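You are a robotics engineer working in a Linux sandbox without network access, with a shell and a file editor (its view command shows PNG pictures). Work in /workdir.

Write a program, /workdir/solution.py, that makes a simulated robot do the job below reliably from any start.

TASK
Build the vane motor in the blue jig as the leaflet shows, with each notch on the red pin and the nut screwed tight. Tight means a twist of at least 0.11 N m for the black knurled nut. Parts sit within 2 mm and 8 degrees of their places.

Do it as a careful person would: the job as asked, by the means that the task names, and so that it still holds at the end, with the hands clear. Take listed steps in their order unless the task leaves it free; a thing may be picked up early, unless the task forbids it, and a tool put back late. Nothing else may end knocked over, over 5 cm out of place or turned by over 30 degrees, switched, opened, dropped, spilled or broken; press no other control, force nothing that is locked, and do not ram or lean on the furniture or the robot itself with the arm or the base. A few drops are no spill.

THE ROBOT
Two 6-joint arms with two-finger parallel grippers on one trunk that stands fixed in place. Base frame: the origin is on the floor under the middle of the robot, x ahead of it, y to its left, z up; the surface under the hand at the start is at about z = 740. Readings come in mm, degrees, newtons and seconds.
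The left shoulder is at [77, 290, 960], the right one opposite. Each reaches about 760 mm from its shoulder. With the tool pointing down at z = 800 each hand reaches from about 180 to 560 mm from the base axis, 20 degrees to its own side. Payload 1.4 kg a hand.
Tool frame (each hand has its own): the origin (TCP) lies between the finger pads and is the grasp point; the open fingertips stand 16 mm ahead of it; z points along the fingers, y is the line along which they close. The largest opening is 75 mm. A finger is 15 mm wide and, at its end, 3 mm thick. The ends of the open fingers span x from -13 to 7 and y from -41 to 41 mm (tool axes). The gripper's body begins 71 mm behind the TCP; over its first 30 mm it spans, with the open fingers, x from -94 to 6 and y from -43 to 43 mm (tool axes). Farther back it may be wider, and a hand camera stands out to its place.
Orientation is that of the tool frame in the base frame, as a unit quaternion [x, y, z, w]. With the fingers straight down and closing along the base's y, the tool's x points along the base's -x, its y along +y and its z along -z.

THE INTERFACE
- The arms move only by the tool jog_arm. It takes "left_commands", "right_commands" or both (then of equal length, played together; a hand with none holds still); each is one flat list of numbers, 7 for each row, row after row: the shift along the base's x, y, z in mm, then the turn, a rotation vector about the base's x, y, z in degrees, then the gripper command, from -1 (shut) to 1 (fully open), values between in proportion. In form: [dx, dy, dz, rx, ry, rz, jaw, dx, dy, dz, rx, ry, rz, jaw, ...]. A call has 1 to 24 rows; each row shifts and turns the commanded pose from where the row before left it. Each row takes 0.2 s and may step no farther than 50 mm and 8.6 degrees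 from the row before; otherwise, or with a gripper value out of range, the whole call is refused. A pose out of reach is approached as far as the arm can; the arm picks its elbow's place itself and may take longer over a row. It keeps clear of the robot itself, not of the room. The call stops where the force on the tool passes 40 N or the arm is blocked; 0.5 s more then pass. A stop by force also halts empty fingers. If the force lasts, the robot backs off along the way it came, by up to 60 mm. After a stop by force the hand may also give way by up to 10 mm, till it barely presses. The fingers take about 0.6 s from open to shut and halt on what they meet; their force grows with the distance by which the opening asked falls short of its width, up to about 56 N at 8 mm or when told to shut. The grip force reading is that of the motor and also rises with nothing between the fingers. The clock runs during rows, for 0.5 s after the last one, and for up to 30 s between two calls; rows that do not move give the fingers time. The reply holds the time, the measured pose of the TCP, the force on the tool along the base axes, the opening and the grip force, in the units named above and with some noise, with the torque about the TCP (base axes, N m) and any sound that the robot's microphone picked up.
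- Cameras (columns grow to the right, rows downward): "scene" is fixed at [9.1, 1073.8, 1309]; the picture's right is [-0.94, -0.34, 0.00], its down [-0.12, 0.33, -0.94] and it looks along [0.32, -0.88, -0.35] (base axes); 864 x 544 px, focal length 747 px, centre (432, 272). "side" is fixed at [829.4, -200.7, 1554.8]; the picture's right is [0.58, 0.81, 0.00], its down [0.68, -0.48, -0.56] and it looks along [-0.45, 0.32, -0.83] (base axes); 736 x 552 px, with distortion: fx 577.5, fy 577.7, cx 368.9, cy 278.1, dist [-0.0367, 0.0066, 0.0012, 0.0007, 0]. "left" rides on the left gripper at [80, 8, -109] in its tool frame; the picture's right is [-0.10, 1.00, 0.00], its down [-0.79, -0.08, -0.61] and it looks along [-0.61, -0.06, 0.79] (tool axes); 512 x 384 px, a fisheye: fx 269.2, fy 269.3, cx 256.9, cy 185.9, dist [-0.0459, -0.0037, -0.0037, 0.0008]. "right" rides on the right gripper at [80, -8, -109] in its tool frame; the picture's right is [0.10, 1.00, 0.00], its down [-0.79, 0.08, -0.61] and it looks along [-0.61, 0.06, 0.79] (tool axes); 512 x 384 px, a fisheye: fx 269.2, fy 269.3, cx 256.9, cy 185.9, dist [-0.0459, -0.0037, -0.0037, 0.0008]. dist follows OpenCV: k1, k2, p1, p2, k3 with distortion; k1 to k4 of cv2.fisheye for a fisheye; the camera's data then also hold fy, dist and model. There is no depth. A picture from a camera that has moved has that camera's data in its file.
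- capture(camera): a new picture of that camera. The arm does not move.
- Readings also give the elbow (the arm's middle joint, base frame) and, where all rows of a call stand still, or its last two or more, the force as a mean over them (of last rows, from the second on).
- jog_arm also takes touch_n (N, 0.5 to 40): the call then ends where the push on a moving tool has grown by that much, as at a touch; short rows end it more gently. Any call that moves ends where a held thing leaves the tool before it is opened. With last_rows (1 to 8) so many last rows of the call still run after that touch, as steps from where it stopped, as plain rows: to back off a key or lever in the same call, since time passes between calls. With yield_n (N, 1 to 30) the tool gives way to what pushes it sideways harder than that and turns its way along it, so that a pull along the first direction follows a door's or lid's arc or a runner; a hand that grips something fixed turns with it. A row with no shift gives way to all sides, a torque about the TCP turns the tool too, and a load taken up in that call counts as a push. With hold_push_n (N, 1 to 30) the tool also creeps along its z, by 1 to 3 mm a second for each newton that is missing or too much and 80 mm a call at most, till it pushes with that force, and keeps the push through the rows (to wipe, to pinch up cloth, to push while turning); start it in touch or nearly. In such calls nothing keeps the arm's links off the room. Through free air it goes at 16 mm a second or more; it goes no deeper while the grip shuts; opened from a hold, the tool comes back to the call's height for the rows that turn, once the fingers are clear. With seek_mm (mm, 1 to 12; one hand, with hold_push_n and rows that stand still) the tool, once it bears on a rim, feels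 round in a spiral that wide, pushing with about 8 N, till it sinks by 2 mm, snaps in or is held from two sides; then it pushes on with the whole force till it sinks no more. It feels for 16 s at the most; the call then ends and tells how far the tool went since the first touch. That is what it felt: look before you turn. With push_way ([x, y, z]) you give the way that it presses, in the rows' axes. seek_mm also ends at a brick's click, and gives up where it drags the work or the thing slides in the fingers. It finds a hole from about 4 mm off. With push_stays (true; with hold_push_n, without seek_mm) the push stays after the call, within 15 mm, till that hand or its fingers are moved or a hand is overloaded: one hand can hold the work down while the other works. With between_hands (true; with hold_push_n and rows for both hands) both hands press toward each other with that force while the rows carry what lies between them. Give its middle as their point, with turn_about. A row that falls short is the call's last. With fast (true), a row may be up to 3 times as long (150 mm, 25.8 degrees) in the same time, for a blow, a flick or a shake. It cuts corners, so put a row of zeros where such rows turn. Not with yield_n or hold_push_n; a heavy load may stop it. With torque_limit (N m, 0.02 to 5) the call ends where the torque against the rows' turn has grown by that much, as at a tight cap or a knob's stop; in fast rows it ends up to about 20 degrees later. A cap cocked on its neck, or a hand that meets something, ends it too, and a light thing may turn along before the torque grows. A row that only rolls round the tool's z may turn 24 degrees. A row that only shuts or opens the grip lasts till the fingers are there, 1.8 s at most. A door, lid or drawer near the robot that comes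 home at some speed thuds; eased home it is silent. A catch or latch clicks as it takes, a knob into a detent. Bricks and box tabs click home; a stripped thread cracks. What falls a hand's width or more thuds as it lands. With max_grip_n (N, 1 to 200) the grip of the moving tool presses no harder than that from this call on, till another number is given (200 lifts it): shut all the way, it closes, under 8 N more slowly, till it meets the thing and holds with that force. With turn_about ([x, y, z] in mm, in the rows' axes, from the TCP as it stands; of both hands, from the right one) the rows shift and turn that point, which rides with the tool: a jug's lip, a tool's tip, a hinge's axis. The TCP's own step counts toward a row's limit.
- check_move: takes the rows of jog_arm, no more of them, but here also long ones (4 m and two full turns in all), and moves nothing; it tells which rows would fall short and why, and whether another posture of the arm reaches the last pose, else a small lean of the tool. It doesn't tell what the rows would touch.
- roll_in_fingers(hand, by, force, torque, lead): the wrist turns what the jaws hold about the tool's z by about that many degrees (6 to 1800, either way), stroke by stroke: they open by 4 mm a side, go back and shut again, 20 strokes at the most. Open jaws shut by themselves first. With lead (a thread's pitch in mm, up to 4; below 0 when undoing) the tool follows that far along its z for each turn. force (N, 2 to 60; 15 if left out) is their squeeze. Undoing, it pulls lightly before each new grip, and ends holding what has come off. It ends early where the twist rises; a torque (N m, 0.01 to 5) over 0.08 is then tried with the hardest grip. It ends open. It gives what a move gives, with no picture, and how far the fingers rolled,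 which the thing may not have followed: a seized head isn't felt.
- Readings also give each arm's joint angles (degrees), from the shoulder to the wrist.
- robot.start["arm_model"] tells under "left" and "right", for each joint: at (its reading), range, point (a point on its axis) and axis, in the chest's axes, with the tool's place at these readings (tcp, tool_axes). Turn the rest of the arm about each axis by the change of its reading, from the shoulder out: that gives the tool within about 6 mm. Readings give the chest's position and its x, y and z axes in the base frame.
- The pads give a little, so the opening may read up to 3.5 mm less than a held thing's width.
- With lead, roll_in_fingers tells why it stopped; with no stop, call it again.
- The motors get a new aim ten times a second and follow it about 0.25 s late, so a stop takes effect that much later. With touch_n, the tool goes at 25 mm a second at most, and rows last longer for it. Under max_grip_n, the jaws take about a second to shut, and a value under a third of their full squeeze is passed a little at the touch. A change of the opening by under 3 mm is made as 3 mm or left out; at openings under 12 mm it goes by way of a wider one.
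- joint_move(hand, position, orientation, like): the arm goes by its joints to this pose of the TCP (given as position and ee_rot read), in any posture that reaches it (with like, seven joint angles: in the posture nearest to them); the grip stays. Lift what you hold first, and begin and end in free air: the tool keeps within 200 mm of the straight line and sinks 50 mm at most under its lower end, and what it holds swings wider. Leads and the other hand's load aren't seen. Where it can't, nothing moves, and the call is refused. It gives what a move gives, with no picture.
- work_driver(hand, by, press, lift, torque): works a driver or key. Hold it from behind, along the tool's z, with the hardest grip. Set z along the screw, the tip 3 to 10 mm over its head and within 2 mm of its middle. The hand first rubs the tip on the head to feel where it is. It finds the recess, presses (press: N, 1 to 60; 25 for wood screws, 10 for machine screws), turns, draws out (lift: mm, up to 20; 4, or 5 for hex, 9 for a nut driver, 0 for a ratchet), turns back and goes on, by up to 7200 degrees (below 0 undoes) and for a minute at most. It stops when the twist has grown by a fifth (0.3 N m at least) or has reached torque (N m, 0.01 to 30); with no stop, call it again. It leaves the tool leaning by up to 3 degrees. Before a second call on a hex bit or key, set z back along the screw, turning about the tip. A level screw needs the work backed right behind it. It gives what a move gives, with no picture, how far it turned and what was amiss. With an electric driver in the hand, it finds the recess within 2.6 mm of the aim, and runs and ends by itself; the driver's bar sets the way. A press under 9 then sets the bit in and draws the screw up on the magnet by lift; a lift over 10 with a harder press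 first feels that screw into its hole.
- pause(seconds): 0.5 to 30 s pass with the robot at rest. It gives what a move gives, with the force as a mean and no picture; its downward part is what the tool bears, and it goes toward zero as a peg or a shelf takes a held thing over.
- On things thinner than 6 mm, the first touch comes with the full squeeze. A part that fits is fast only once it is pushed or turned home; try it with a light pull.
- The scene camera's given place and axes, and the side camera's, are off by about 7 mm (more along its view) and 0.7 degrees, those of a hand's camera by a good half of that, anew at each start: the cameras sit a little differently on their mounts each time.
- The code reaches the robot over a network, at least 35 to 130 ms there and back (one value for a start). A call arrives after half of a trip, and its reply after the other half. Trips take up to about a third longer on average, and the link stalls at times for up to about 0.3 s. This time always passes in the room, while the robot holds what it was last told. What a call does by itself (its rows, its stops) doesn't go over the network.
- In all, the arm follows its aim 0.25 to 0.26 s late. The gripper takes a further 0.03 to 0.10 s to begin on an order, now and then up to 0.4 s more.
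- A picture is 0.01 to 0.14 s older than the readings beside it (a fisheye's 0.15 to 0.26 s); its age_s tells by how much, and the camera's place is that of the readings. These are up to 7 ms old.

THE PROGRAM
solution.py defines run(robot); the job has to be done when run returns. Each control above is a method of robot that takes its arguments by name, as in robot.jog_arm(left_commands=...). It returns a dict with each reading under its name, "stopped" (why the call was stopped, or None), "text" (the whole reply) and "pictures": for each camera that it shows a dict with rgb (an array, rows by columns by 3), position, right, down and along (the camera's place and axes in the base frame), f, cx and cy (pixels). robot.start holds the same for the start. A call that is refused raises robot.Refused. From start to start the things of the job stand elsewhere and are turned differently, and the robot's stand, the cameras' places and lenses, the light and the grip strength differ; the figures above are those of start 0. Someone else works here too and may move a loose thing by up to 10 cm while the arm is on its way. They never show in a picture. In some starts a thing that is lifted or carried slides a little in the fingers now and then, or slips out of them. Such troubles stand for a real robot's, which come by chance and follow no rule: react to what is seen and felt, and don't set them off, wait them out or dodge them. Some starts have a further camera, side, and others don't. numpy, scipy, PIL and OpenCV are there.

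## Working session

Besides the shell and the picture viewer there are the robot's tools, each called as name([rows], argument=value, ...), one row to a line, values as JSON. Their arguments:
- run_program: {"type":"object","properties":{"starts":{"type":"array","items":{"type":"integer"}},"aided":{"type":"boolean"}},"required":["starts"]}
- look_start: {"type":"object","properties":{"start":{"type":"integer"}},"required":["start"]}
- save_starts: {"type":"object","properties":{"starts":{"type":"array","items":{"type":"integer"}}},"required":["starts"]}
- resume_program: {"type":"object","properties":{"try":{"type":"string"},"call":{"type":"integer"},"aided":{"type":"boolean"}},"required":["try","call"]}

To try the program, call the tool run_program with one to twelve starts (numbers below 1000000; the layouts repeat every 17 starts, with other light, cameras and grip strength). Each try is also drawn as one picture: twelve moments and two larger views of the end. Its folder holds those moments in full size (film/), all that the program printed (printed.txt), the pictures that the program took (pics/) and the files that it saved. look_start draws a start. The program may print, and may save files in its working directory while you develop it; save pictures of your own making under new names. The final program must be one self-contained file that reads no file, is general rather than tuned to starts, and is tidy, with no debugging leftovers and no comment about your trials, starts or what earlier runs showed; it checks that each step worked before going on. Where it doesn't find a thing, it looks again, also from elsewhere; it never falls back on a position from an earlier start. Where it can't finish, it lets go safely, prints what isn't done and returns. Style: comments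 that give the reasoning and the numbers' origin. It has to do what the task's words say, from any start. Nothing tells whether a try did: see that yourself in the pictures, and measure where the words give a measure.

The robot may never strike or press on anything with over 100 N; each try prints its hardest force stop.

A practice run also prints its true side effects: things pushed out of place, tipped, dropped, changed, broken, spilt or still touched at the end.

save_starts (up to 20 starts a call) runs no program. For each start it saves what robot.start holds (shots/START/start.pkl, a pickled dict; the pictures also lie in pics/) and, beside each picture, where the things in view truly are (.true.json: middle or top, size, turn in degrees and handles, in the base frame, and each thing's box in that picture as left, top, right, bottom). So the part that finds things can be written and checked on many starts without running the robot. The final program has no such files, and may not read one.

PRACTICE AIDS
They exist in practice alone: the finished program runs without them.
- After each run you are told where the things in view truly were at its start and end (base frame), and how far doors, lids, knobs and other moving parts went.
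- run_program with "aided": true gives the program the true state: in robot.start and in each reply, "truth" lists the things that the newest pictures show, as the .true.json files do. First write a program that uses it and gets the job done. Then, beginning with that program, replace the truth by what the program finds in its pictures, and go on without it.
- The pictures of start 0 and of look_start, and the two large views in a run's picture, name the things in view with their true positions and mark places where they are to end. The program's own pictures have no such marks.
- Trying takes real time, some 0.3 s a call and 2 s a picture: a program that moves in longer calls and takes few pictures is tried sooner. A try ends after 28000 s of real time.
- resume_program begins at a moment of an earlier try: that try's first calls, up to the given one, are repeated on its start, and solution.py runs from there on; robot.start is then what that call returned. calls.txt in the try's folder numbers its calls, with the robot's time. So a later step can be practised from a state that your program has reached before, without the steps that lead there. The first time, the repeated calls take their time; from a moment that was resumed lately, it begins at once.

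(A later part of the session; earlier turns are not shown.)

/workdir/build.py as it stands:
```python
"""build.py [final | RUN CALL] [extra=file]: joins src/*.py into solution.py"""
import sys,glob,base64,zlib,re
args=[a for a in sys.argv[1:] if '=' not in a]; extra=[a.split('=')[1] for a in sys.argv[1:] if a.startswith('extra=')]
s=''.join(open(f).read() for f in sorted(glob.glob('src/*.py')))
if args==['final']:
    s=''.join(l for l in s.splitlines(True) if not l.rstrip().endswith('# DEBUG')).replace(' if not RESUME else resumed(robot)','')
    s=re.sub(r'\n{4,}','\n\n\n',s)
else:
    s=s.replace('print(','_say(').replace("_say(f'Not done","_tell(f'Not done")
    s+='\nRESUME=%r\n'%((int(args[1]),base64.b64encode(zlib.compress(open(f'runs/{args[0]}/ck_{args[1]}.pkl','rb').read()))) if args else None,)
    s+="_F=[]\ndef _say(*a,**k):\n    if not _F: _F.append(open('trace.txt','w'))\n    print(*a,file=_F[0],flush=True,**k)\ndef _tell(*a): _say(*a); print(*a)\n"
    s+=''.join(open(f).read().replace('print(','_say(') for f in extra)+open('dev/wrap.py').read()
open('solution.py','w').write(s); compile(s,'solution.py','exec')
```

```bash
cd /workdir && cat src/f_survey.py
```

```text
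# ---------------------------------------------------------------- what lies where

# Poses from which the left hand sees its half of the bench: x, y, z, yaw and lean.
# They keep clear of a leaflet that stands as near as 500 mm. The right hand's are mirrored.
OVERVIEWS = ((250, 180, 950, 0, 0), (370, 160, 940, -10, 5), (450, 140, 930, -15, 15), (400, 60, 930, -35, 15))
FURTHER_VIEWS = ((300, 280, 900, 40, 0), (400, 250, 900, 30, 15), (380, -20, 900, -50, 30), (300, 40, 900, -60, 0))
PARKED = (250, 330, 950, 0, 0)
LOOSE = (HOLDER, LOWER_PLATE, UPPER_PLATE, BEARING, BEARING, CYLINDER, ROTOR, NUT)


def own_pose(arm, x, y, z, yaw, lean):
    return pose((x, y * arm.side, z), tool_axes(yaw * arm.side, lean))


def best_views(thing, pictures, count):
    """The pictures that show most of a thing from nearest by."""
    def merit(picture):
        shown = picture.shows(carry(thing.frame, thing.shape.points)).mean()
        return shown ** 2 / np.linalg.norm(picture.camera[:3, 3] - thing.frame[:3, 3]) ** 2
    return sorted(pictures, key=merit)[::-1][:count]


def locate(shape, guess, picture, span, yaws=(0,), blockers=()):
    """Fits a thing that stands on the bench within span of the guess, turned by about one of the yaws."""
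    step = max(1.2, np.linalg.norm(picture.camera[:3, 3] - guess[:3, 3]) / 130)
    # A notch is too small to be sought before the rim is found; the cylinder's bore is off-centre, though.
    guesses = search(shape, guess, [picture], span, step, yaws[::15] if shape in NOTCHED else yaws)
    fit = best_fit(shape, guesses[:3], picture, ON_BENCH, blockers=blockers)
    if shape.name == 'holder':  # its long edges hold a fit even where the ends have caught wrongly
        fit = best_fit(shape, [fit.frame @ pose((x, 0, 0)) for x in (0, -3.5, 3.5)], picture, ON_BENCH, blockers=blockers)
    if shape in NOTCHED and len(yaws) > 1:
        fits = [Fit(shape, guess, [picture], ON_BENCH, blockers=blockers)
                for guess in search(shape, fit.frame, [picture], 2, 1, yaws, 400)[:5]]
        fit = max(fits, key=lambda fit: fit.support + 0.15 * fit.support_of(NOTCH))
    return fit


def all_yaws(shape):
    if shape is HOLDER:
        return range(0, 360, 5)
    return range(0, PARTS[shape].period or 1, 3 if PARTS[shape].period == 360 else 10)


class Bench:
    """Keeps the jig, the parts in it, and the loose things."""

    def __init__(self, arms):
        self.arms, self.calibration = arms, Calibration(arms)
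        self.loose, self.built = [], []
        self.holder = None
        self.corners = None  # of the stretch of bench that things have been seen on
        self.edge = None     # the y at which the brown table begins

    def stack(self, jig):
        """The parts built in so far, for a pose of the jig."""
        return [Thing(part.shape, jig @ part.frame) for part in self.built]

    def things(self, but=None):
        jig = self.calibration.jig
        return [Thing(JIG, jig), *self.stack(jig), *(t for t in self.loose if t is not but)]

    def obstacles(self, but=None):
        """Points on all things, on the brown table, and on a wall that leans as the leaflet does."""
        (near, _, _), (far, _, _) = self.corners
        wall = [[far + 15 + 0.73 * height, y, TABLE + height] for height in range(0, 260, 10) for y in range(-300, 300, 15)]
        table = [[x, self.edge + y * y, TABLE + 20] for x in np.arange(near - 60, far + 60, 5) for y in range(12)]
        return np.concatenate([carry(t.frame, t.shape.seen_from(np.array([300, 0, 3000.0]))[0])
                               for t in self.things(but)] + [wall, table])

    def park(self, arm):
        if apart(arm.tool(), own_pose(arm, *PARKED)) > 40:
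            arm.travel(own_pose(arm, *PARKED))

    def call(self, arm):
        """Makes room for one arm to work."""
        self.park(self.arms[arm is self.arms[0]])

    def tour(self, arm, views):
        """Takes a picture from each of these poses."""
        self.call(arm)
        arm.set_jaw(75)
        pictures = []
        for view in views:
            try:
                arm.travel(view)
                pictures.append(arm.look())
            except Trouble as trouble:
                print(f'A view is left out: {trouble}.')
        return pictures

    def calibrate(self, arm, views):
        """Takes pictures of the bench, and then of the jig from many sides; returns them all."""
        calibration, pictures = self.calibration, self.tour(arm, [own_pose(arm, *view) for view in views])[::-1]
        for picture in pictures:
            calibration.see_fingers(picture)
        for picture in pictures:
            if calibration.jig is None:
                calibration.jig = calibration.find_jig(picture)
        if calibration.jig is None:
            return pictures
        for picture in pictures:
            calibration.see_jig(picture)
        for view in self.views_of(arm, raised(calibration.jig, 20), 4):
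            for picture in self.tour(arm, [view]):
                pictures.append(picture)
                calibration.see_jig(picture)
        return pictures

    def views_of(self, arm, target, count):
        """Poses at a safe height that show the target beside the fingertips, from far-apart sides."""
        views = []
        for yaw in range(-135, 136, 15):
            for lean in (0, 15, 30):
                axes = tool_axes(yaw, lean)
                eye, sight = axes @ arm.mount[:3, 3], axes @ [-0.37, 0, 0.93]
                distance = (SAFE + 30 + eye[2] - target[2, 3]) / -sight[2]
                view = pose(target[:3, 3] - distance * sight - eye, axes)
                if arm.joints_for(view)[1] > 6 and view[0, 3] > BEAM_X and arm.hidden(view, Thing(BEARING, target)) == 0:
                    views.append((yaw, lean, view))
        chosen = views[:1]
        while len(chosen) < min(count, len(views)):
            chosen.append(max(views, key=lambda v: min(np.hypot(v[0] - c[0], 2 * (v[1] - c[1])) for c in chosen)))
        return [view for *_, view in sorted(chosen, key=lambda v: v[0])]

    def spot(self, shape, pictures, last, but=None):
        """The thing of this shape that the pictures show best and that is not known yet.

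        A thing in plain view has a merit over 0.7, a chance likeness seldom over 0.5. A weak
        match is taken only when these are the last pictures.
        """
        best, others = (0.2 if last else 0.55, None), [thing for thing in self.things(but) if thing.slot is None]
        for score, place in candidates(shape, pictures, 3, others):
            fits = [locate(shape, place, picture, 20 if shape is HOLDER else 6, all_yaws(shape), others)
                    for picture in best_views(Thing(shape, place), pictures, 2)]
            # From afar a bearing's rings blur into one another, but no other thing has their colours.
            supports = [fit.support for fit in fits]
            merit = score + (max(score, *supports) if shape is BEARING else np.mean(supports)) - 0.5
            if shape is LOWER_PLATE or shape is UPPER_PLATE:
                merit += (1 if shape is UPPER_PLATE else -1) * (self.pocket(fits[0].frame, pictures) - 0.5)
            print('   ', shape.name, place[:2, 3], round(score, 2), [(round(f.support, 2), round(yaw_of(f.frame))) for f in fits], round(merit, 2))  # DEBUG
            if merit > best[0]:
                fit = max(fits, key=lambda f: f.support)
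                best = merit, fit.frame if fit.support > 0.6 else place
        return best[1]

    @staticmethod
    def pocket(frame, pictures):
        """How well the rim of a bearing pocket shows on a plate."""
        return np.mean([Fit(UPPER_PLATE, frame, [picture], ON_BENCH).support_of(POCKET)
                        for picture in best_views(Thing(UPPER_PLATE, frame), pictures, 3)])

    def survey(self):
        """Calibrates both arms and finds every loose thing, if need be with a second round of pictures."""
        if self.holder: return  # DEBUG
        pictures = []
        for views in (OVERVIEWS, FURTHER_VIEWS):
            pictures += [picture for arm in self.arms for picture in self.calibrate(arm, views)]
            missing = self.take_stock(pictures, views is FURTHER_VIEWS)
            if missing is None:
                return
        raise Trouble(f'the {missing.name} is not in sight')

    def take_stock(self, pictures, last):
        """Notes where everything lies; returns the first shape that is not found."""
        print('  jig views', [self.calibration.views_of_jig(arm) for arm in self.arms])  # DEBUG
        if min(self.calibration.views_of_jig(arm) for arm in self.arms) < 3:
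            return JIG
        for picture in pictures:
            picture.locate()
        self.loose = []
        for shape in LOOSE:
            frame = self.spot(shape, pictures, last)
            if frame is None:
                return shape
            self.loose.append(Thing(shape, upright(*frame[:2, 3], TABLE, yaw_of(frame))))
        self.corners = np.tile(self.calibration.jig[:3, 3], (2, 1))
        self.widen(self.things())
        self.edge = self.brown_table(pictures)
        self.holder = self.loose[0]
        self.loose += [Thing(VANE, None, slot) for slot in VANE_SLOTS]
        self.update(self.holder, self.holder.frame)
        return None

    def widen(self, things):
        points = np.concatenate([self.corners, *(carry(thing.frame, thing.shape.points) for thing in things)])
        self.corners = np.array([points.min(0), points.max(0)])

    def brown_table(self, pictures):
        """A table 20 mm higher adjoins the bench on the left. Unless seen, it counts as touching the parts."""
        depth = (GRID[:, 0, 0] > self.corners[0, 0]) & (GRID[:, 0, 0] < self.corners[1, 0])
        brown = seen = 0
        for view in (Map(picture, 0) for picture in pictures):
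            brown = brown + ((view.warm > 0.2) * view.weight)[depth].sum(0)
            seen = seen + view.weight[depth].sum(0)
        line = GRID[0, :, 1]
        return min(line[(brown > 0.7 * seen) & (line > self.corners[1, 1] - 20)], default=self.corners[1, 1])

    def update(self, thing, frame):
        """Stands a thing upright at a fitted pose, by the least turn that its symmetry allows."""
        period = 360 if thing is self.holder else PARTS[thing.shape].period
        turn = wrapped(yaw_of(frame) - yaw_of(thing.frame), period) if period else 0
        thing.frame = upright(*frame[:3, 3], yaw_of(thing.frame) + turn)
        for vane in self.loose:
            if vane.slot is not None:
                vane.frame = self.holder.frame @ upright(vane.slot, 0, 4, 90)

    def check(self, thing, picture, span, turned=False):
        """Fits a thing again near its known place, and tells whether it is there."""
        if thing is self.holder or thing.slot is not None:
            # The holder's long edges fix a vane far better than its own short ones do.
            vanes = [vane for vane in self.loose if vane.slot is not None]
            shape = Shape('holder', *HOLDER.prisms, *(Prism((4, 10), 4, 27, (vane.slot, 0)) for vane in vanes))
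            others = [other for other in self.things(self.holder) if other not in vanes]
            thing, fit = self.holder, locate(shape, self.holder.frame, picture, span,
                                             (-6, -3, 0, 3, 6) if turned else (0,), others)
        else:
            fit = locate(thing.shape, thing.frame, picture, span,
                         all_yaws(thing.shape) if turned else (0,), self.things(thing))
        print('   check', thing.shape.name, fit.count, round(fit.support, 2), report(gap(thing.frame, fit.frame)), 'z', round(fit.frame[2, 3], 1), 'notch', round(fit.support_of(NOTCH), 2))  # DEBUG
        there = fit.support > 0.55 and fit.count > 20
        if turned and thing.shape in NOTCHED:  # a faint notch is believed only where it was seen before
            as_before = abs(yaw_of(inverse(thing.frame) @ fit.frame)) < 10
            there &= fit.support > 0.65 and (fit.support_of(NOTCH) > 0.2 or as_before)
        if there:
            self.update(thing, fit.frame)
        return there

    def check_round(self, thing, picture):
        """Like check, from higher up; the neighbours are fitted too, so that the fingers can avoid them."""
        for other in self.loose:
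            near = apart(other.frame, thing.frame) < 70 + other.shape.radius
            if near and other is not thing and other.slot is None and (other is not self.holder or thing.slot is None):
                self.check(other, picture, 14)
        return self.check(thing, picture, 16, True)

    def seek(self, thing):
        """Looks for a thing that has been moved: first round its last place, then all over the bench."""
        thing = thing if thing.slot is None else self.holder
        arms = sorted(self.arms, key=lambda arm: -arm.side * thing.frame[1, 3])
        pictures = []
        for views, arm in itertools.product((None, OVERVIEWS, FURTHER_VIEWS), arms):
            pictures += self.tour(arm, [own_pose(arm, *v) for v in views] if views else self.views_of(arm, thing.frame, 3))
            frame = pictures and self.spot(thing.shape, pictures, views is FURTHER_VIEWS and arm is arms[1], thing)
            if pictures and frame is not None:
                self.update(thing, upright(*frame[:2, 3], TABLE, yaw_of(frame)))
                self.edge = max(self.edge, carry(thing.frame, thing.shape.points)[:, 1].max())
                return self.widen([thing])
        raise Trouble(f'the {thing.shape.name} is not in sight')

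    def stops(self, thing):
        """Free places on the bench, well apart, where a thing can be set down for a while."""
        places = GRID[::8, ::8].reshape(-1, 3)
        places = places[((places > self.corners[0] + 25) & (places < self.corners[1] - 25))[:, :2].all(1)]
        places = places[places[:, 1] < self.edge - thing.shape.radius - 20]
        for other in self.things(thing):
            places = places[~other.shape.covers(carry(inverse(other.frame), places), thing.shape.radius + 20)]
        # Both arms reach best about 350 mm ahead of the robot, midway between them.
        chosen = []
        for place in sorted(places, key=lambda place: np.hypot(place[0] - 350, place[1] / 2)):
            if len(chosen) < 8 and all(np.linalg.norm(place - other) > 60 for other in chosen):
                chosen.append(place)
        return [upright(*place[:2], TABLE, yaw) for place in chosen
                for yaw in ((0, 45, 90, 135) if thing.shape is VANE else (0,))]
```

```bash
cd /workdir && sed -n 1,260p src/g_job.py
```

```text
# ---------------------------------------------------------------- taking a thing and seating it

def report(twist):  # DEBUG
    return (twist * [1, 1, 1, 57.3, 57.3, 57.3]).round(1)  # DEBUG


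SIGHT = rotation([0, -np.arctan2(80, 125), 0])  # tool axes, turned so that z runs from the camera to the fingertips


class Hole:
    """Where round the believed place the way in may lie, given the spots that were tried in vain."""

    SPOTS = np.stack(np.meshgrid(*[np.arange(-3, 3.1, 0.25)] * 2), -1).reshape(-1, 2)

    def __init__(self, play):
        self.play, self.chance = play, np.exp(-0.5 * (self.SPOTS ** 2).sum(1))

    def missed(self, spot):
        self.chance *= 1 - 0.6 * np.exp(-0.5 * (((self.SPOTS - spot) / self.play) ** 2).sum(1))

    def likeliest(self):
        return self.SPOTS[self.chance.argmax()]


class Hand:
    """One arm's dealings with one thing."""

    def __init__(self, bench, way):
        self.bench, self.way, self.arm, self.thing = bench, way, way.arm, way.thing
        self.shape, self.part = way.thing.shape, PARTS[way.thing.shape]
        self.held = self.gripped = inverse(way.hold)  # the thing in the tool frame: now, and at the grip
        self.jig = bench.calibration.jig  # as this hand's newest picture shows it
        self.seat = way.seat
        self.place = inverse(self.jig) @ way.seat.frame

    def holding(self):
        """The pads give, so the opening reads up to 3.5 mm under the width."""
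        return self.arm.jaw == -1 and max(1.5, self.part.width - 4.5) < self.arm.opening < self.part.width + 2

    def hover(self):
        """Looks down on the thing from the safe height."""
        self.bench.call(self.arm)
        self.arm.set_jaw(75)
        frame = self.thing.frame
        self.arm.travel(raised(frame @ self.way.hold, max(30, SAFE - frame[2, 3] - self.part.tips)))
        if not self.bench.check_round(self.thing, self.arm.look()):
            self.thing.balked.append(heading(self.arm.tool()))
            raise Lost(f'the {self.shape.name} is not where it was')

    def feel_bench(self):
        """Finds a small thing's distance: it lies where the line of sight meets the bench that the tips touch."""
        arm = self.arm
        if arm.touch_down(raised(self.thing.frame @ self.way.hold, -self.part.tips)):
            picture = arm.look()
            level = min(carry(picture.tool, picture.fingers.corners(side))[:, 2].min() for side in (1, -1))
            sight = self.thing.frame[:3, 3] - picture.camera[:3, 3]
            guess = pose(sight * (level - self.thing.frame[2, 3]) / sight[2]) @ self.thing.frame
            fit = best_fit(self.shape, search(self.shape, guess, [picture], 4, 0.8) + [guess], picture,
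                           spread([3, 3, 0.1], 0.3), blockers=self.bench.things(self.thing))
            print('   felt', fit.count, round(fit.support, 2), report(gap(self.thing.frame, fit.frame)), 'level', round(level, 1), arm.reply[arm.hand + '_ft_force'])  # DEBUG
            if fit.support > 0.5:
                self.bench.update(self.thing, fit.frame)

    def close_in(self):
        """Brings the open fingers round the thing, until they stand well for the grip.

        The fingers centre the thing between them, and the picture tells where it sits along
        them. But a thin part needs the right height, and a vane needs the right corner.
        """
        arm, part, goal = self.arm, self.part, self.thing.frame @ self.way.hold
        allowed = np.array([1.2, 2.5, 3.0] if self.shape is VANE else [2.0, 2.5, 1.2 if part.top - part.tips < 8 else 2.5])
        for attempt in range(7):
            miss = gap(goal, arm.tool())
            along = miss[:3] @ upright(0, 0, 0, heading(arm.tool()))[:3, :3] + 1.5 * UP * (self.shape is VANE)
            print('   at', along.round(1), report(miss)[3:])  # DEBUG
            if (np.abs(along) < allowed * (1 + attempt / 5)).all():
                return
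            if attempt > 0 and along[2] > 6:
                break
            if np.abs(along[:2]).max() < 4 and abs(along[2]) < allowed[2]:
                arm.peck(goal, TIPS.mean(0), 0, False)
            else:
                arm.drop_in(goal)
        self.thing.balked.append(heading(goal))
        raise Trouble(f'the fingers do not get round the {self.shape.name}')

    def take(self):
        arm, part, hold = self.arm, self.part, self.way.hold
        arm.set_jaw(part.wide)
        arm.travel(raised(self.thing.frame @ hold, part.top - part.tips + 11))
        if not self.bench.check(self.thing, arm.look(), 10):
            raise Lost(f'the {self.shape.name} is not where it was')
        if part.small and self.thing.frame[2, 3] < TABLE + 10:
            self.feel_bench()
            arm.drop_in(self.thing.frame @ hold)
        else:
            arm.line(self.thing.frame @ hold, 50)
        self.close_in()
        arm.grip(0)
        arm.play(max_grip_n=200)
        print('   gripped', arm.opening, arm.reply[arm.hand + '_finger_force'])  # DEBUG
        picture = arm.look()
        if not self.holding():
            self.thing.balked.append(heading(picture.tool))
            raise Lost(f'the fingers shut without the {self.shape.name}')
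        if self.thing.slot is not None:
            self.bench.check(self.thing, picture, 4)
        self.gripped = inverse(picture.tool) @ self.thing.frame
        self.gripped[1, 3] = 0
        self.see_held(picture, True)
        self.thing.slot, self.thing.balked, arm.load = None, [], part.weight

    def see_held(self, picture, anew=False):
        """Measures how the thing sits in the fingers. It can slide along the pads and swing between them.

        Each fit starts from the pose at the grip, so that small errors do not add up. The
        smaller the thing, the less the picture is believed along its line of sight.
        """
        if not self.holding():
            raise Lost(f'the {self.shape.name} is not in the fingers')
        doubt, axes = spread([1.2, 0.5, self.part.width / 100], [1, 1.5, 1.5]), picture.tool[:3, :3] @ SIGHT
        fit = Fit(self.shape, picture.tool @ self.gripped, [picture], doubt, axes)
        if anew or fit.support < 0.75:
            shifts = [pose(SIGHT[:, 0] * x) for x in (-3, -1.5, 1.5, 3)]
            if not anew:
                shifts += [pose((x, 0, z)) for x in (-4, 0, 4) for z in (0, 2.5)]
                shifts += [moved(pose(TIPS.mean(0)), np.radians([0, 0, 0, 0, swing, 0])) @ pose(-TIPS.mean(0))
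                           for swing in (-12, -6, 6, 12)]
            guesses = [picture.tool @ shift @ self.gripped for shift in shifts] + [picture.tool @ self.held]
            other = best_fit(self.shape, guesses, picture, doubt, axes=axes)
            if other.support > fit.support + 0.07:
                fit, anew = other, True
        held = inverse(picture.tool) @ fit.frame
        print('   held', fit.count, round(fit.support, 2), report(gap(self.gripped, held)), 'total', report(gap(inverse(self.way.hold), held)), 'anew' * anew)  # DEBUG
        LOG.notes.append(('held', len(LOG.log), self.shape.name, inverse(picture.camera) @ fit.frame, inverse(picture.camera) @ picture.tool @ self.gripped))  # DEBUG
        self.held = held if self.shape is not VANE and fit.support > 0.5 else self.gripped
        if anew:
            self.gripped = self.held

    def see_jig(self, picture, span=0):
        """Fits the jig, so that the arm's remaining errors drop out of the place of the seat."""
        blockers = self.bench.stack(self.jig) + [Thing(self.shape, picture.tool @ self.held)] * self.holding()
        guesses = [self.jig] + (search(JIG, self.jig, [picture], span, 1.5) if span else [])
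        fit = best_fit(JIG, guesses, picture, spread(3, 0.7), blockers=blockers, reach=6)
        print('   jig', fit.count, round(fit.support, 2), report(gap(self.jig, fit.frame)), 'tilt', round(tilt_of(fit.frame), 2))  # DEBUG
        LOG.notes.append(('jig', len(LOG.log), 'jig', inverse(picture.camera) @ fit.frame))  # DEBUG
        if fit.support > 0.5:
            self.jig = fit.frame
        if self.shape is VANE:  # the rotor has some play in its socket
            rotor = self.bench.built[2]
            blockers = [thing for thing in blockers if thing.shape is not ROTOR]
            fit = Fit(ROTOR, self.jig @ rotor.frame, [picture], spread([0.7, 0.7, 0.3], [0.2, 0.2, 4]), blockers=blockers)
            print('   rotor', fit.count, round(fit.support, 2), report(gap(self.jig @ rotor.frame, fit.frame)))  # DEBUG
            if fit.support > 0.6:
                frame = inverse(self.jig) @ fit.frame
                frame = upright(*np.clip(frame[:2, 3], -0.8, 0.8), rotor.frame[2, 3], yaw_of(frame))
                self.place, rotor.frame = frame @ inverse(rotor.frame) @ self.place, frame

    def see(self, span=0):
        picture = self.arm.look()
        self.see_held(picture)
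        self.see_jig(picture, span)
        if tilt_of(self.way.hold @ self.held) > 10:
            raise Trouble(f'the {self.shape.name} has swung round in the fingers')

    def target(self, rise, spot=(0, 0)):
        """The tool's pose that holds the thing this far over its seat."""
        return self.jig @ self.place @ pose((*spot, rise)) @ inverse(self.held)

    def miss(self):
        """How far the thing is from its seat, as a twist in the seat's axes."""
        return gap(np.eye(4), inverse(self.jig @ self.place) @ self.arm.tool() @ self.held)

    def approach(self):
        """Looks from well over the jig, and comes down to the gate; the aim is set right before anything is near."""
        arm, seat = self.arm, self.seat
        arm.travel(self.target(seat.clear + 16), self.part.tips)
        self.see(8)
        arm.follow([arm.reaching(self.target(rise)) for rise in sorted({seat.gate + 5, seat.clear + 5})[::-1]], 60)
        self.see()

    def press(self, ledge):
        """Follows the thing down for as long as it sinks, and returns the height at which it stops."""
        while max(0.5, self.seat.aim + 2.5) < (rise := self.miss()[2]) < ledge - 1:
            ledge = rise
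            self.arm.line(self.target(max(rise - 14, self.seat.aim)), 40, False)
            print('  lower', report(self.miss()), self.arm.reply[self.arm.hand + '_ft_force'])  # DEBUG
        return rise

    def insert(self):
        """Pecks at the gate until the thing goes in, and so on at every later ledge, until it is seated."""
        arm, seat = self.arm, self.seat
        self.approach()
        ledge, hole, blocked = seat.gate, Hole(seat.play), False
        for attempt in range(24):
            miss, spot = self.miss(), hole.likeliest()
            askew = np.hypot(*(miss[:2] - spot)) > 3.5 or np.degrees(np.hypot(*miss[3:5])) > (3 if self.shape is VANE else 1.5) + attempt / 8
            print('  over', round(ledge, 1), report(miss), spot, 'askew' * int(askew), 'high' * int(miss[2] > seat.gate + 11))  # DEBUG
            if miss[2] > seat.gate + 11:  # it has come down on the end of the thread
                self.approach()
                continue
            if askew:
                arm.drop_in(self.target(ledge + 4, spot))
            else:
                lift = blocked or miss[2] < ledge + 1.5
                arm.peck(self.target(ledge, spot), self.held[:3, 3], min(8, ledge - seat.aim), lift)
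                print('  peck', report(self.miss()), arm.reply[arm.hand + '_ft_force'])  # DEBUG
                if (rise := self.press(ledge)) < ledge - 2.5:
                    ledge, hole = rise, Hole(seat.play)
            blocked = not askew
            self.see()
            # The fingers may be what stops it: a thing that stays a little high, but right
            # over its seat, is let go in the end, and the look afterward decides.
            miss = self.miss()
            if miss[2] < seat.loose + 1.5 * (attempt > 5 and np.hypot(*miss[:2]) < 0.8):
                return
            if blocked:
                hole.missed(miss[:2])
        raise Trouble(f'the {self.shape.name} does not go in')

    def set_down(self, seat):
        """Stands the thing on the bench, going down until it no longer follows."""
        self.place = inverse(self.jig) @ seat.frame
        self.arm.travel(self.target(12), self.part.tips)
        self.arm.touch_down(self.target(0))
        self.let_go()

    def put_aside(self):
        """Stands the thing at the free place that this grip reaches best."""
        grips, obstacles = self.way.grips, self.bench.obstacles(self.thing)
        tables = [(grips.taking(stop, obstacles)[self.way.grip[0]], stop) for stop in self.bench.stops(self.thing)]
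        costs, stop = min(tables, key=lambda pair: pair[0].min())
        self.set_down(Seat(stop @ upright(0, 0, 0, (costs.argmin() - self.way.grip[1]) * grips.step)))

    def let_go(self):
        """Opens the fingers a little and draws them straight up, clear of the thing."""
        arm = self.arm
        self.thing.frame = arm.tool() @ self.held
        self.bench.update(self.thing, self.thing.frame)
        arm.load = 0
        arm.grip(self.part.ajar)
        arm.line(raised(arm.tool(), max(25, self.shape.high[2] - self.part.tips + 10)), 60)
        arm.grip(75)
        arm.play()

    def lies_home(self, picture):
        """Whether a picture shows the part in its seat. If it shows it higher up, that place is kept."""
        home, blockers = self.jig @ self.place, [Thing(JIG, self.jig), *self.bench.stack(self.jig)]
        if self.shape is VANE:  # its edges are lost in the slot's, but its red top is plain
            top = carry(home, [[x, y, 23.6] for x in range(-4, 5, 2) for y in (-1, 0, 1)])
            red = picture.red(top) & picture.in_view(top, blockers)
            print('  placed', red.sum(), round(red.mean(), 2), report(np.zeros(6)), [(t['centre'], t['yaw'], t['tilt']) for t in LOG.log[-1][2].get('truth', []) if 'vane' in t['name'] and t['centre'][2] > 770])  # DEBUG
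            LOG.notes.append(('placed', len(LOG.log), 'vane'))  # DEBUG
            return red.sum() >= 4
        fit = best_fit(self.shape, [raised(home, rise) for rise in (0, 2, 4, 7)], picture,
                       spread([0.7, 0.7, 1.5], [2, 2, 4]), blockers=blockers)
        print('  placed', fit.count, round(fit.support, 2), report(gap(home, fit.frame)), [(t['centre'], t['yaw'], t['tilt']) for t in LOG.log[-1][2].get('truth', []) if t['name'].split()[-1] in self.shape.name and t['centre'][2] > 760])  # DEBUG
        LOG.notes.append(('placed', len(LOG.log), self.shape.name, inverse(picture.camera) @ fit.frame))  # DEBUG
        if fit.support < 0.5:
            return False
```

```bash
cd /workdir && sed -n 261,520p src/g_job.py; cat dev/mk.sh; cat dev/ed.py; cat dev/sum.py
```

```text
        self.bench.update(self.thing, fit.frame)
        if self.shape is ROTOR:  # its square has some play in the socket
            self.place = self.place @ upright(0, 0, 0, yaw_of(inverse(home) @ fit.frame))
        return gap(home, fit.frame)[2] < 2

    def verify(self):
        """Looks whether the part lies home, if need be from more sides; if so it counts as built in."""
        for view in [None, *self.bench.views_of(self.arm, self.jig @ self.place, 3)]:
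            if view is not None:
                self.arm.travel(view)
            picture = self.arm.look()
            self.see_jig(picture, 0 if view is None else 8)
            if self.lies_home(picture):
                self.bench.loose.remove(self.thing)
                self.bench.built.append(Thing(self.shape, upright(*self.place[:3, 3], yaw_of(self.place))))
                return
        raise Trouble(f'the {self.shape.name} does not lie home')


class Spanner(Hand):
    """Screws the nut down in strokes, as far round as an arm can go without letting go."""

    TRAVEL, PITCH = 8, 1.25  # from where the nut catches down to the bearing, and of the thread
    OPENING = 50
    # The robot's stop goes by the torque beyond its own friction, so 0.16 N m pass the 0.11 asked.
    # At this squeeze the pads slip near 0.27 N m, which keeps a late stop from harming the thread.
    TORQUE, SQUEEZE = 0.16, 40

    def __init__(self, bench):
        grips, frame = Grips(bench.arms, NUT), raised(bench.calibration.jig @ bench.built.pop().frame, -self.TRAVEL)
        grip, sweep = grips.longest_turn(frame, (0, self.TRAVEL), self.OPENING, bench.obstacles())
        super().__init__(bench, Way(0, Thing(NUT, frame), grips, grip, Seat(frame)))
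        self.sweep, self.rise = min(sweep - YAW_STEP, 200), self.TRAVEL
        self.idle = [0.1]  # torque readings of strokes that ran free: the wrist's own friction
        print('== spanner call', LOG.base + len(LOG.log), self.arm.hand, grips.kinds[grip[0]][1:], 'cost 0 sweep', self.sweep)  # DEBUG
        if self.sweep < 40:
            raise Trouble('no arm can turn the nut')

    def arc(self, end, rise):
        """Joint waypoints round the shaft, to this many degrees clockwise from the start of a stroke."""
        start = wrapped(-yaw_of(inverse(self.jig @ self.place) @ self.arm.tool() @ self.held) - 100) + 100
        return [self.arm.reaching(self.jig @ self.place @ upright(0, 0, rise, -angle) @ self.way.hold)
                for angle in np.linspace(start, end, int(abs(end - start) / 10) + 2)[1:]]

    def measure(self):
        """Finds how high the nut still stands, and brings the open fingers round it."""
        picture = self.arm.look()
        self.see_jig(picture, 6)
        seat = self.jig @ self.place
        fit = best_fit(NUT, [raised(seat, self.rise + change) for change in (0, -2, 2)], picture, spread([0.4, 0.4, 3], 0.3))
        if fit.support > 0.45:
            self.rise = np.clip(gap(seat, fit.frame)[2], 0, self.TRAVEL)
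        print('  nut', fit.count, round(fit.support, 2), round(gap(seat, fit.frame)[2], 1), 'hand', report(self.miss()), [(t['centre'][2], t['yaw']) for t in LOG.log[-1][2].get('truth', []) if 'nut' in t['name']])  # DEBUG
        for _ in range(3):
            if np.abs(self.miss()[:3] - UP * self.rise).max() > 2.5:
                self.arm.drop_in(self.target(self.rise))

    def stroke(self, degrees, speed):
        """Grips, turns, lets go and turns back; tells whether the nut resisted."""
        arm = self.arm
        arm.grip(0)
        arm.play(max_grip_n=self.SQUEEZE)
        if not self.holding():
            raise Trouble('the fingers shut without the nut')
        self.rise = max(0, self.rise - degrees / 360 * self.PITCH)
        stop = arm.follow(self.arc(degrees, self.rise - 1), speed, False, torque_limit=self.TORQUE)
        # The robot may miss a twist that rises within a row; then the reading at the end shows it.
        twist = arm.reply[arm.hand + '_ft_torque'][2]
        resisted = 'torque' in stop or 'left the tool' in stop or twist > np.median(self.idle) + self.TORQUE
        self.idle += [twist] * (not stop and not resisted)
        print('   stroke', degrees, report(self.miss()), arm.reply[arm.hand + '_ft_force'], twist, arm.opening, arm.reply[arm.hand + '_finger_force'], stop[:90] or None)  # DEBUG
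        arm.grip(self.OPENING)
        arm.play()
        arm.follow(self.arc(0, self.rise))
        return resisted

    def tighten(self):
        """The nut is tight when it is seen down on the bearing and resists two strokes in a row.

        Pads that slip fast over the knurl may show little torque, so near the end every
        other stroke is a short, slow one.
        """
        self.bench.call(self.arm)
        self.arm.set_jaw(self.OPENING)
        self.arm.travel(self.target(self.rise + 10))
        self.see_jig(self.arm.look(), 8)
        self.arm.line(self.target(self.rise), 50)
        resisted, short = 0, False
        for _ in range(int(self.TRAVEL / self.PITCH * 360 / self.sweep) + 24):
            self.measure()
            if resisted > 1 and self.rise < 2:
                return
            if resisted > 3:
                raise Trouble(f'the nut jams {self.rise:.0f} mm over the bearing')
            short = resisted > 0 or (self.rise < 1.2 and not short)
            resisted = resisted + 1 if self.stroke(*((30, 20) if short else (self.sweep, 160))) else 0
        raise Trouble('the nut does not get tight')


# ---------------------------------------------------------------- the job

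def stacked(height, clear, gate, loose=1.5):
    """A seat on the jig's axis, from heights over the bench."""
    return Seat(upright(0, 0, height), clear - height, gate - height, loose)


# The leaflet's order. The posts end at 67, the rotor's body at 57.5, its shaft at 70.5, its thread
# at 84. The fingers cannot follow the upper bearing into its pocket, nor a vane into its slot:
# those are let go once they are guided, and slide the rest of the way.
STEPS = [(BEARING, stacked(21, 67, 24, 1.6)), (LOWER_PLATE, stacked(24, 67, 67)), (ROTOR, stacked(8, 34, 34)),
         (CYLINDER, stacked(34, 84, 67)), *[(VANE, Seat(None, 23.3, 23.3, 19.5, 17, (1.0, 0.5)))] * 4,
         (UPPER_PLATE, stacked(58, 84, 70.5)), (BEARING, stacked(63, 84, 70.5, 5)), (NUT, stacked(79, 84, 84, 2.5))]


class Job:
    def __init__(self, robot):
        self.arms = [Arm(robot, hand) for hand in ('left', 'right')]
        self.bench = Bench(self.arms)
        self.hand, self.spanner, self.failures = None, None, 0

    def seats(self, shape, seat):
        """The places that are still open for this shape."""
        jig = self.bench.calibration.jig
        if shape is not VANE:
            return [seat.at(jig @ seat.frame)]
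        slots = [self.bench.built[2].frame @ upright(0, 0, 26.2, yaw) @ pose((14.7, 0, 0)) for yaw in range(0, 360, 90)]
        return [seat.at(jig @ slot) for slot in slots if all(apart(slot, part.frame) > 7 for part in self.bench.built)]

    def plan(self, shape, seat):
        """The next move: straight into the jig, or if that is too awkward, to a stop on the bench."""
        bench, grips, seats = self.bench, Grips(self.arms, shape), self.seats(shape, seat)
        things = [thing for thing in bench.loose if thing.shape is shape]
        things = [thing for thing in things if apart(thing.frame, bench.calibration.jig) < 45] or things
        taking = [grips.taking(thing.frame, bench.obstacles(thing), thing.balked) for thing in things]
        putting = [grips.putting(seat, bench.obstacles(things[0])) for seat in seats]
        ways = [[grips.best_way(thing, seat, take, put, grips.turns()) for seat, put in zip(seats, putting)]
                for thing, take in zip(things, taking)]
        # The vanes are paired with the slots so that none is left with a slot that it cannot reach.
        count = min(len(things), len(seats))
        pairings = [list(zip(some, others)) for some in itertools.combinations(range(len(things)), count)
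                    for others in itertools.permutations(range(len(seats)), count)]
        pairs = min(pairings, key=lambda pairs: sum(min(ways[t][s].cost, 20) for t, s in pairs))
        t, s = min(pairs, key=lambda pair: ways[pair[0]][pair[1]].cost)
        best, thing = ways[t][s], things[t]
        # A stop is a second move, which counts as much as a cost of 3.
        if best.cost > taking[t].min() + putting[s].min() + 3:
            for stop in bench.stops(thing):
                stopping = grips.taking(stop, bench.obstacles(thing))
                way = grips.by_way_of(thing, Seat(stop), taking[t], stopping, putting[s])
                way.cost += 3
                best = min(best, way, key=lambda way: way.cost)
        if best.cost == np.inf and self.arms[0].bend > 15:
            for arm in self.arms:  # better a shaky arm than none
                arm.bend -= 7
            return self.plan(shape, seat)
        if best.cost == np.inf:
            raise Trouble(f'no arm can bring the {shape.name} to the jig')
        best.taking = taking[t][best.grip]
        return best

    def move(self, shape, seat):
        """Makes one move; the plan is made anew if the close look shows things otherwise."""
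        for _ in range(3):
            way = self.plan(shape, seat)
            print('==', shape.name, 'call', LOG.base + len(LOG.log), way.arm.hand, way.grips.kinds[way.grip[0]][1:], 'cost', round(way.cost, 1), 'at', way.thing.frame[:2, 3].round(), 'to', way.seat.frame[:3, 3].round(), 'yaws', [round(heading(f @ way.hold)) for f in (way.thing.frame, way.seat.frame)])  # DEBUG
            self.hand = hand = Hand(self.bench, way)
            hand.hover()
            costs = way.grips.taking(way.thing.frame, self.bench.obstacles(way.thing), way.thing.balked)
            if costs[way.grip] < way.taking + 0.8:
                break
        hand.take()
        if way.seat.gate == 0:
            return hand.set_down(way.seat)
        checkpoint(self)  # DEBUG
        hand.insert()
        hand.let_go()
        hand.verify()

    def tighten(self):
        self.hand = self.spanner
        self.hand.tighten()

    def free_hand(self):
        """Takes the working hand up, and stands what it still holds on the bench."""
        hand = self.hand
        if hand is self.spanner or not hand.holding():
            hand.arm.load = 0
            if hand.arm.jaw == -1:
                hand.arm.grip(hand.part.ajar)
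            hand.arm.line(raised(hand.arm.tool(), 30), 60, False)
        else:
            hand.put_aside()

    def attempt(self, step, *arguments):
        """Tries one step and tells whether it worked. If not, things are put right for another try."""
        checkpoint(self)  # DEBUG
        self.hand = None
        try:
            step(*arguments)
            return True
        except Trouble as trouble:
            self.failures += 1
            if self.hand is None or self.failures > 8:
                raise
            print('!!', trouble)
            self.free_hand()
            if isinstance(trouble, Lost) and self.hand is not self.spanner:
                self.bench.seek(self.hand.thing)
            return False

    def build(self):
        self.bench.survey()
        while len(self.bench.built) < len(STEPS):
            if self.spanner: break  # DEBUG
            self.attempt(self.move, *STEPS[len(self.bench.built)])
        if self.spanner: self.bench.built.append(Thing(NUT, raised(self.spanner.place, 8)))  # DEBUG
        self.spanner = Spanner(self.bench)
        while not self.attempt(self.tighten):
            pass
        self.hand = None

    def left_to_do(self):
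        parts = [] if self.spanner else [shape.name for shape, _ in STEPS[len(self.bench.built):]]
        return ', '.join([f'fit the {name}' for name in parts] + ['tighten the nut'])

    def withdraw(self):
        """Stands down whatever is still held, and takes both hands away from the work."""
        if self.hand is not None:
            self.free_hand()
        for arm in self.arms:
            self.bench.park(arm)


def run(robot):
    job = Job(robot) if not RESUME else resumed(robot)
    try:
        job.build()
    except Trouble as trouble:
        print(f'Not done: {job.left_to_do()}. Stopped because {trouble}.')
    try:
        job.withdraw()
    except Trouble as trouble:
        print(f'Not done: take the hands away. Stopped because {trouble}.')
#!/bin/bash
# mk.sh "args1" "args2" ...
export OMP_NUM_THREADS=1 OPENBLAS_NUM_THREADS=1
i=0; for a in "$@"; do i=$((i+1)); echo "timeout 560 python3 -u /workdir/dev/mock.py $a > /tmp/m$i.txt 2>&1"; done | xargs -P2 -I{} bash -c "{}"
i=0; for a in "$@"; do i=$((i+1)); echo "#### $a"; grep -A40 Traceback /tmp/m$i.txt | grep -v MOCK | tail -7; grep -E '^==|MOCK|Not done|^!!' /tmp/m$i.txt | cut -c1-${W:-60} | sed 's/ call 1//; s/ at \[.*//' ; done
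def sub(path, old, new):
    path='/workdir/src/'+[f for f in __import__('os').listdir('/workdir/src') if f.startswith(path)][0]
    s=open(path).read()
    assert s.count(old)==1, (path, old[:70], s.count(old))
    open(path,'w').write(s.replace(old,new))
def between(path, first, last, new):
    """replaces from `first` up to (not including) `last`"""
    path='/workdir/src/'+[f for f in __import__('os').listdir('/workdir/src') if f.startswith(path)][0]
    s=open(path).read(); assert s.count(first)==1,(first,s.count(first)); a=s.index(first); b=s.index(last,a+1) if last else len(s)
    open(path,'w').write(s[:a]+new+s[b:])
"""sum.py RUN...: one line per move; -s: one line per run"""
import sys,re,glob
short='-s' in sys.argv
for run in [r for a in sys.argv[1:] if a!='-s' for r in sorted(glob.glob('/workdir/runs/'+a+'*'))]:
    T=open(run+'/trace.txt').read(); n=int(run.split('start')[-1]); print('####',run.split('/')[-1],'L',n%17,end=' ' if short else '\n')
    for b in T.split('\n== ')[1:]:
        h=b.split('\n')[0]; m=re.match(r'(.*) call (\d+) (\w)\w+ \((-?\d+), (-?[\d.]{1,3})\d*\) cost (\S+)',h)
        pl=re.findall(r'placed (\d+) (\S+) \[([^\]]*)\]',b); bad=[l[:130] for l in b.split('\n') if l.startswith(('!!','Not done'))]
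        if short: print(''.join(w[0] for w in m[1].split())+str(b.count('  peck') or b.count('  stroke'))+'a'*b.count('askew')+'+'*(len(pl)-1),*['\n   @%s %s\n  '%(m[2],x) for x in bad],end=' ')
        else: print(m[1],m[2],m[3],m[4],m[5],'c',m[6],'at',b.count('   at '),'peck',b.count('  peck'),'ask',b.count('askew'),*(['pl',len(pl),pl[-1][1],re.sub(' +',' ',pl[-1][2])] if pl else []),*bad)
    print()
```

```bash
cd /workdir && cp -r src src_bak10 && dev/mk.sh "4" "6" 2>&1 | tail -50; python3 build.py
```

```text
#### 4
== bearing left (0, 1.0) cost 0.1
== bearing left (0, 1.0) cost 0.1
== lower plate left (0, 1.0) cost 0.3
== lower plate left (8, 1.6666666666666665) cost 0.7 
== rotor left (0, 1.0) cost 0.1
== cylinder left (-16, -0.33333333333333326) cost 5.9
== vane left (0, 3) cost 0.9
== vane left (0, 3) cost 0.9
== vane left (0, 3) cost 2.0
== vane right (-8, 6) cost 2.6
== upper plate left (0, 1.0) cost 0.1
== bearing left (0, 1.0) cost 0.1
== nut left (0, 1.0) cost 0.1
== spanner left (0, 1.0) cost 0 sweep 200
!! the nut does not get tight
!! the nut does not get tight
MOCK calls 883 clock 1850 cpu 172 screw 2304 [('bearing', [0
#### 6
== bearing left (30, 3.5) cost 3.3
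== lower plate left (16, 2.333333333333333) cost 1.8 
== rotor right (0, 1.0) cost 3.3
== rotor left (0, 1.0) cost 0.2
== cylinder left (0, 1.0) cost 0.5
== vane left (0, 3) cost 2.2
== vane left (16, 6) cost 3.5
== vane left (16, 6) cost 3.9
== vane right (30, -5) cost 4.4
== upper plate left (24, 3.0) cost 6.2
== upper plate left (0, 1.0) cost 0.4
== bearing left (36, 4.0) cost 5.8
MOCK hit upper plate
== nut left (-8, 0.33333333333333337) cost 0.9
== spanner left (16, 2.333333333333333) cost 0 sweep 
MOCK calls 645 clock 982 cpu 153 screw 2304 [('bearing', [0.
```

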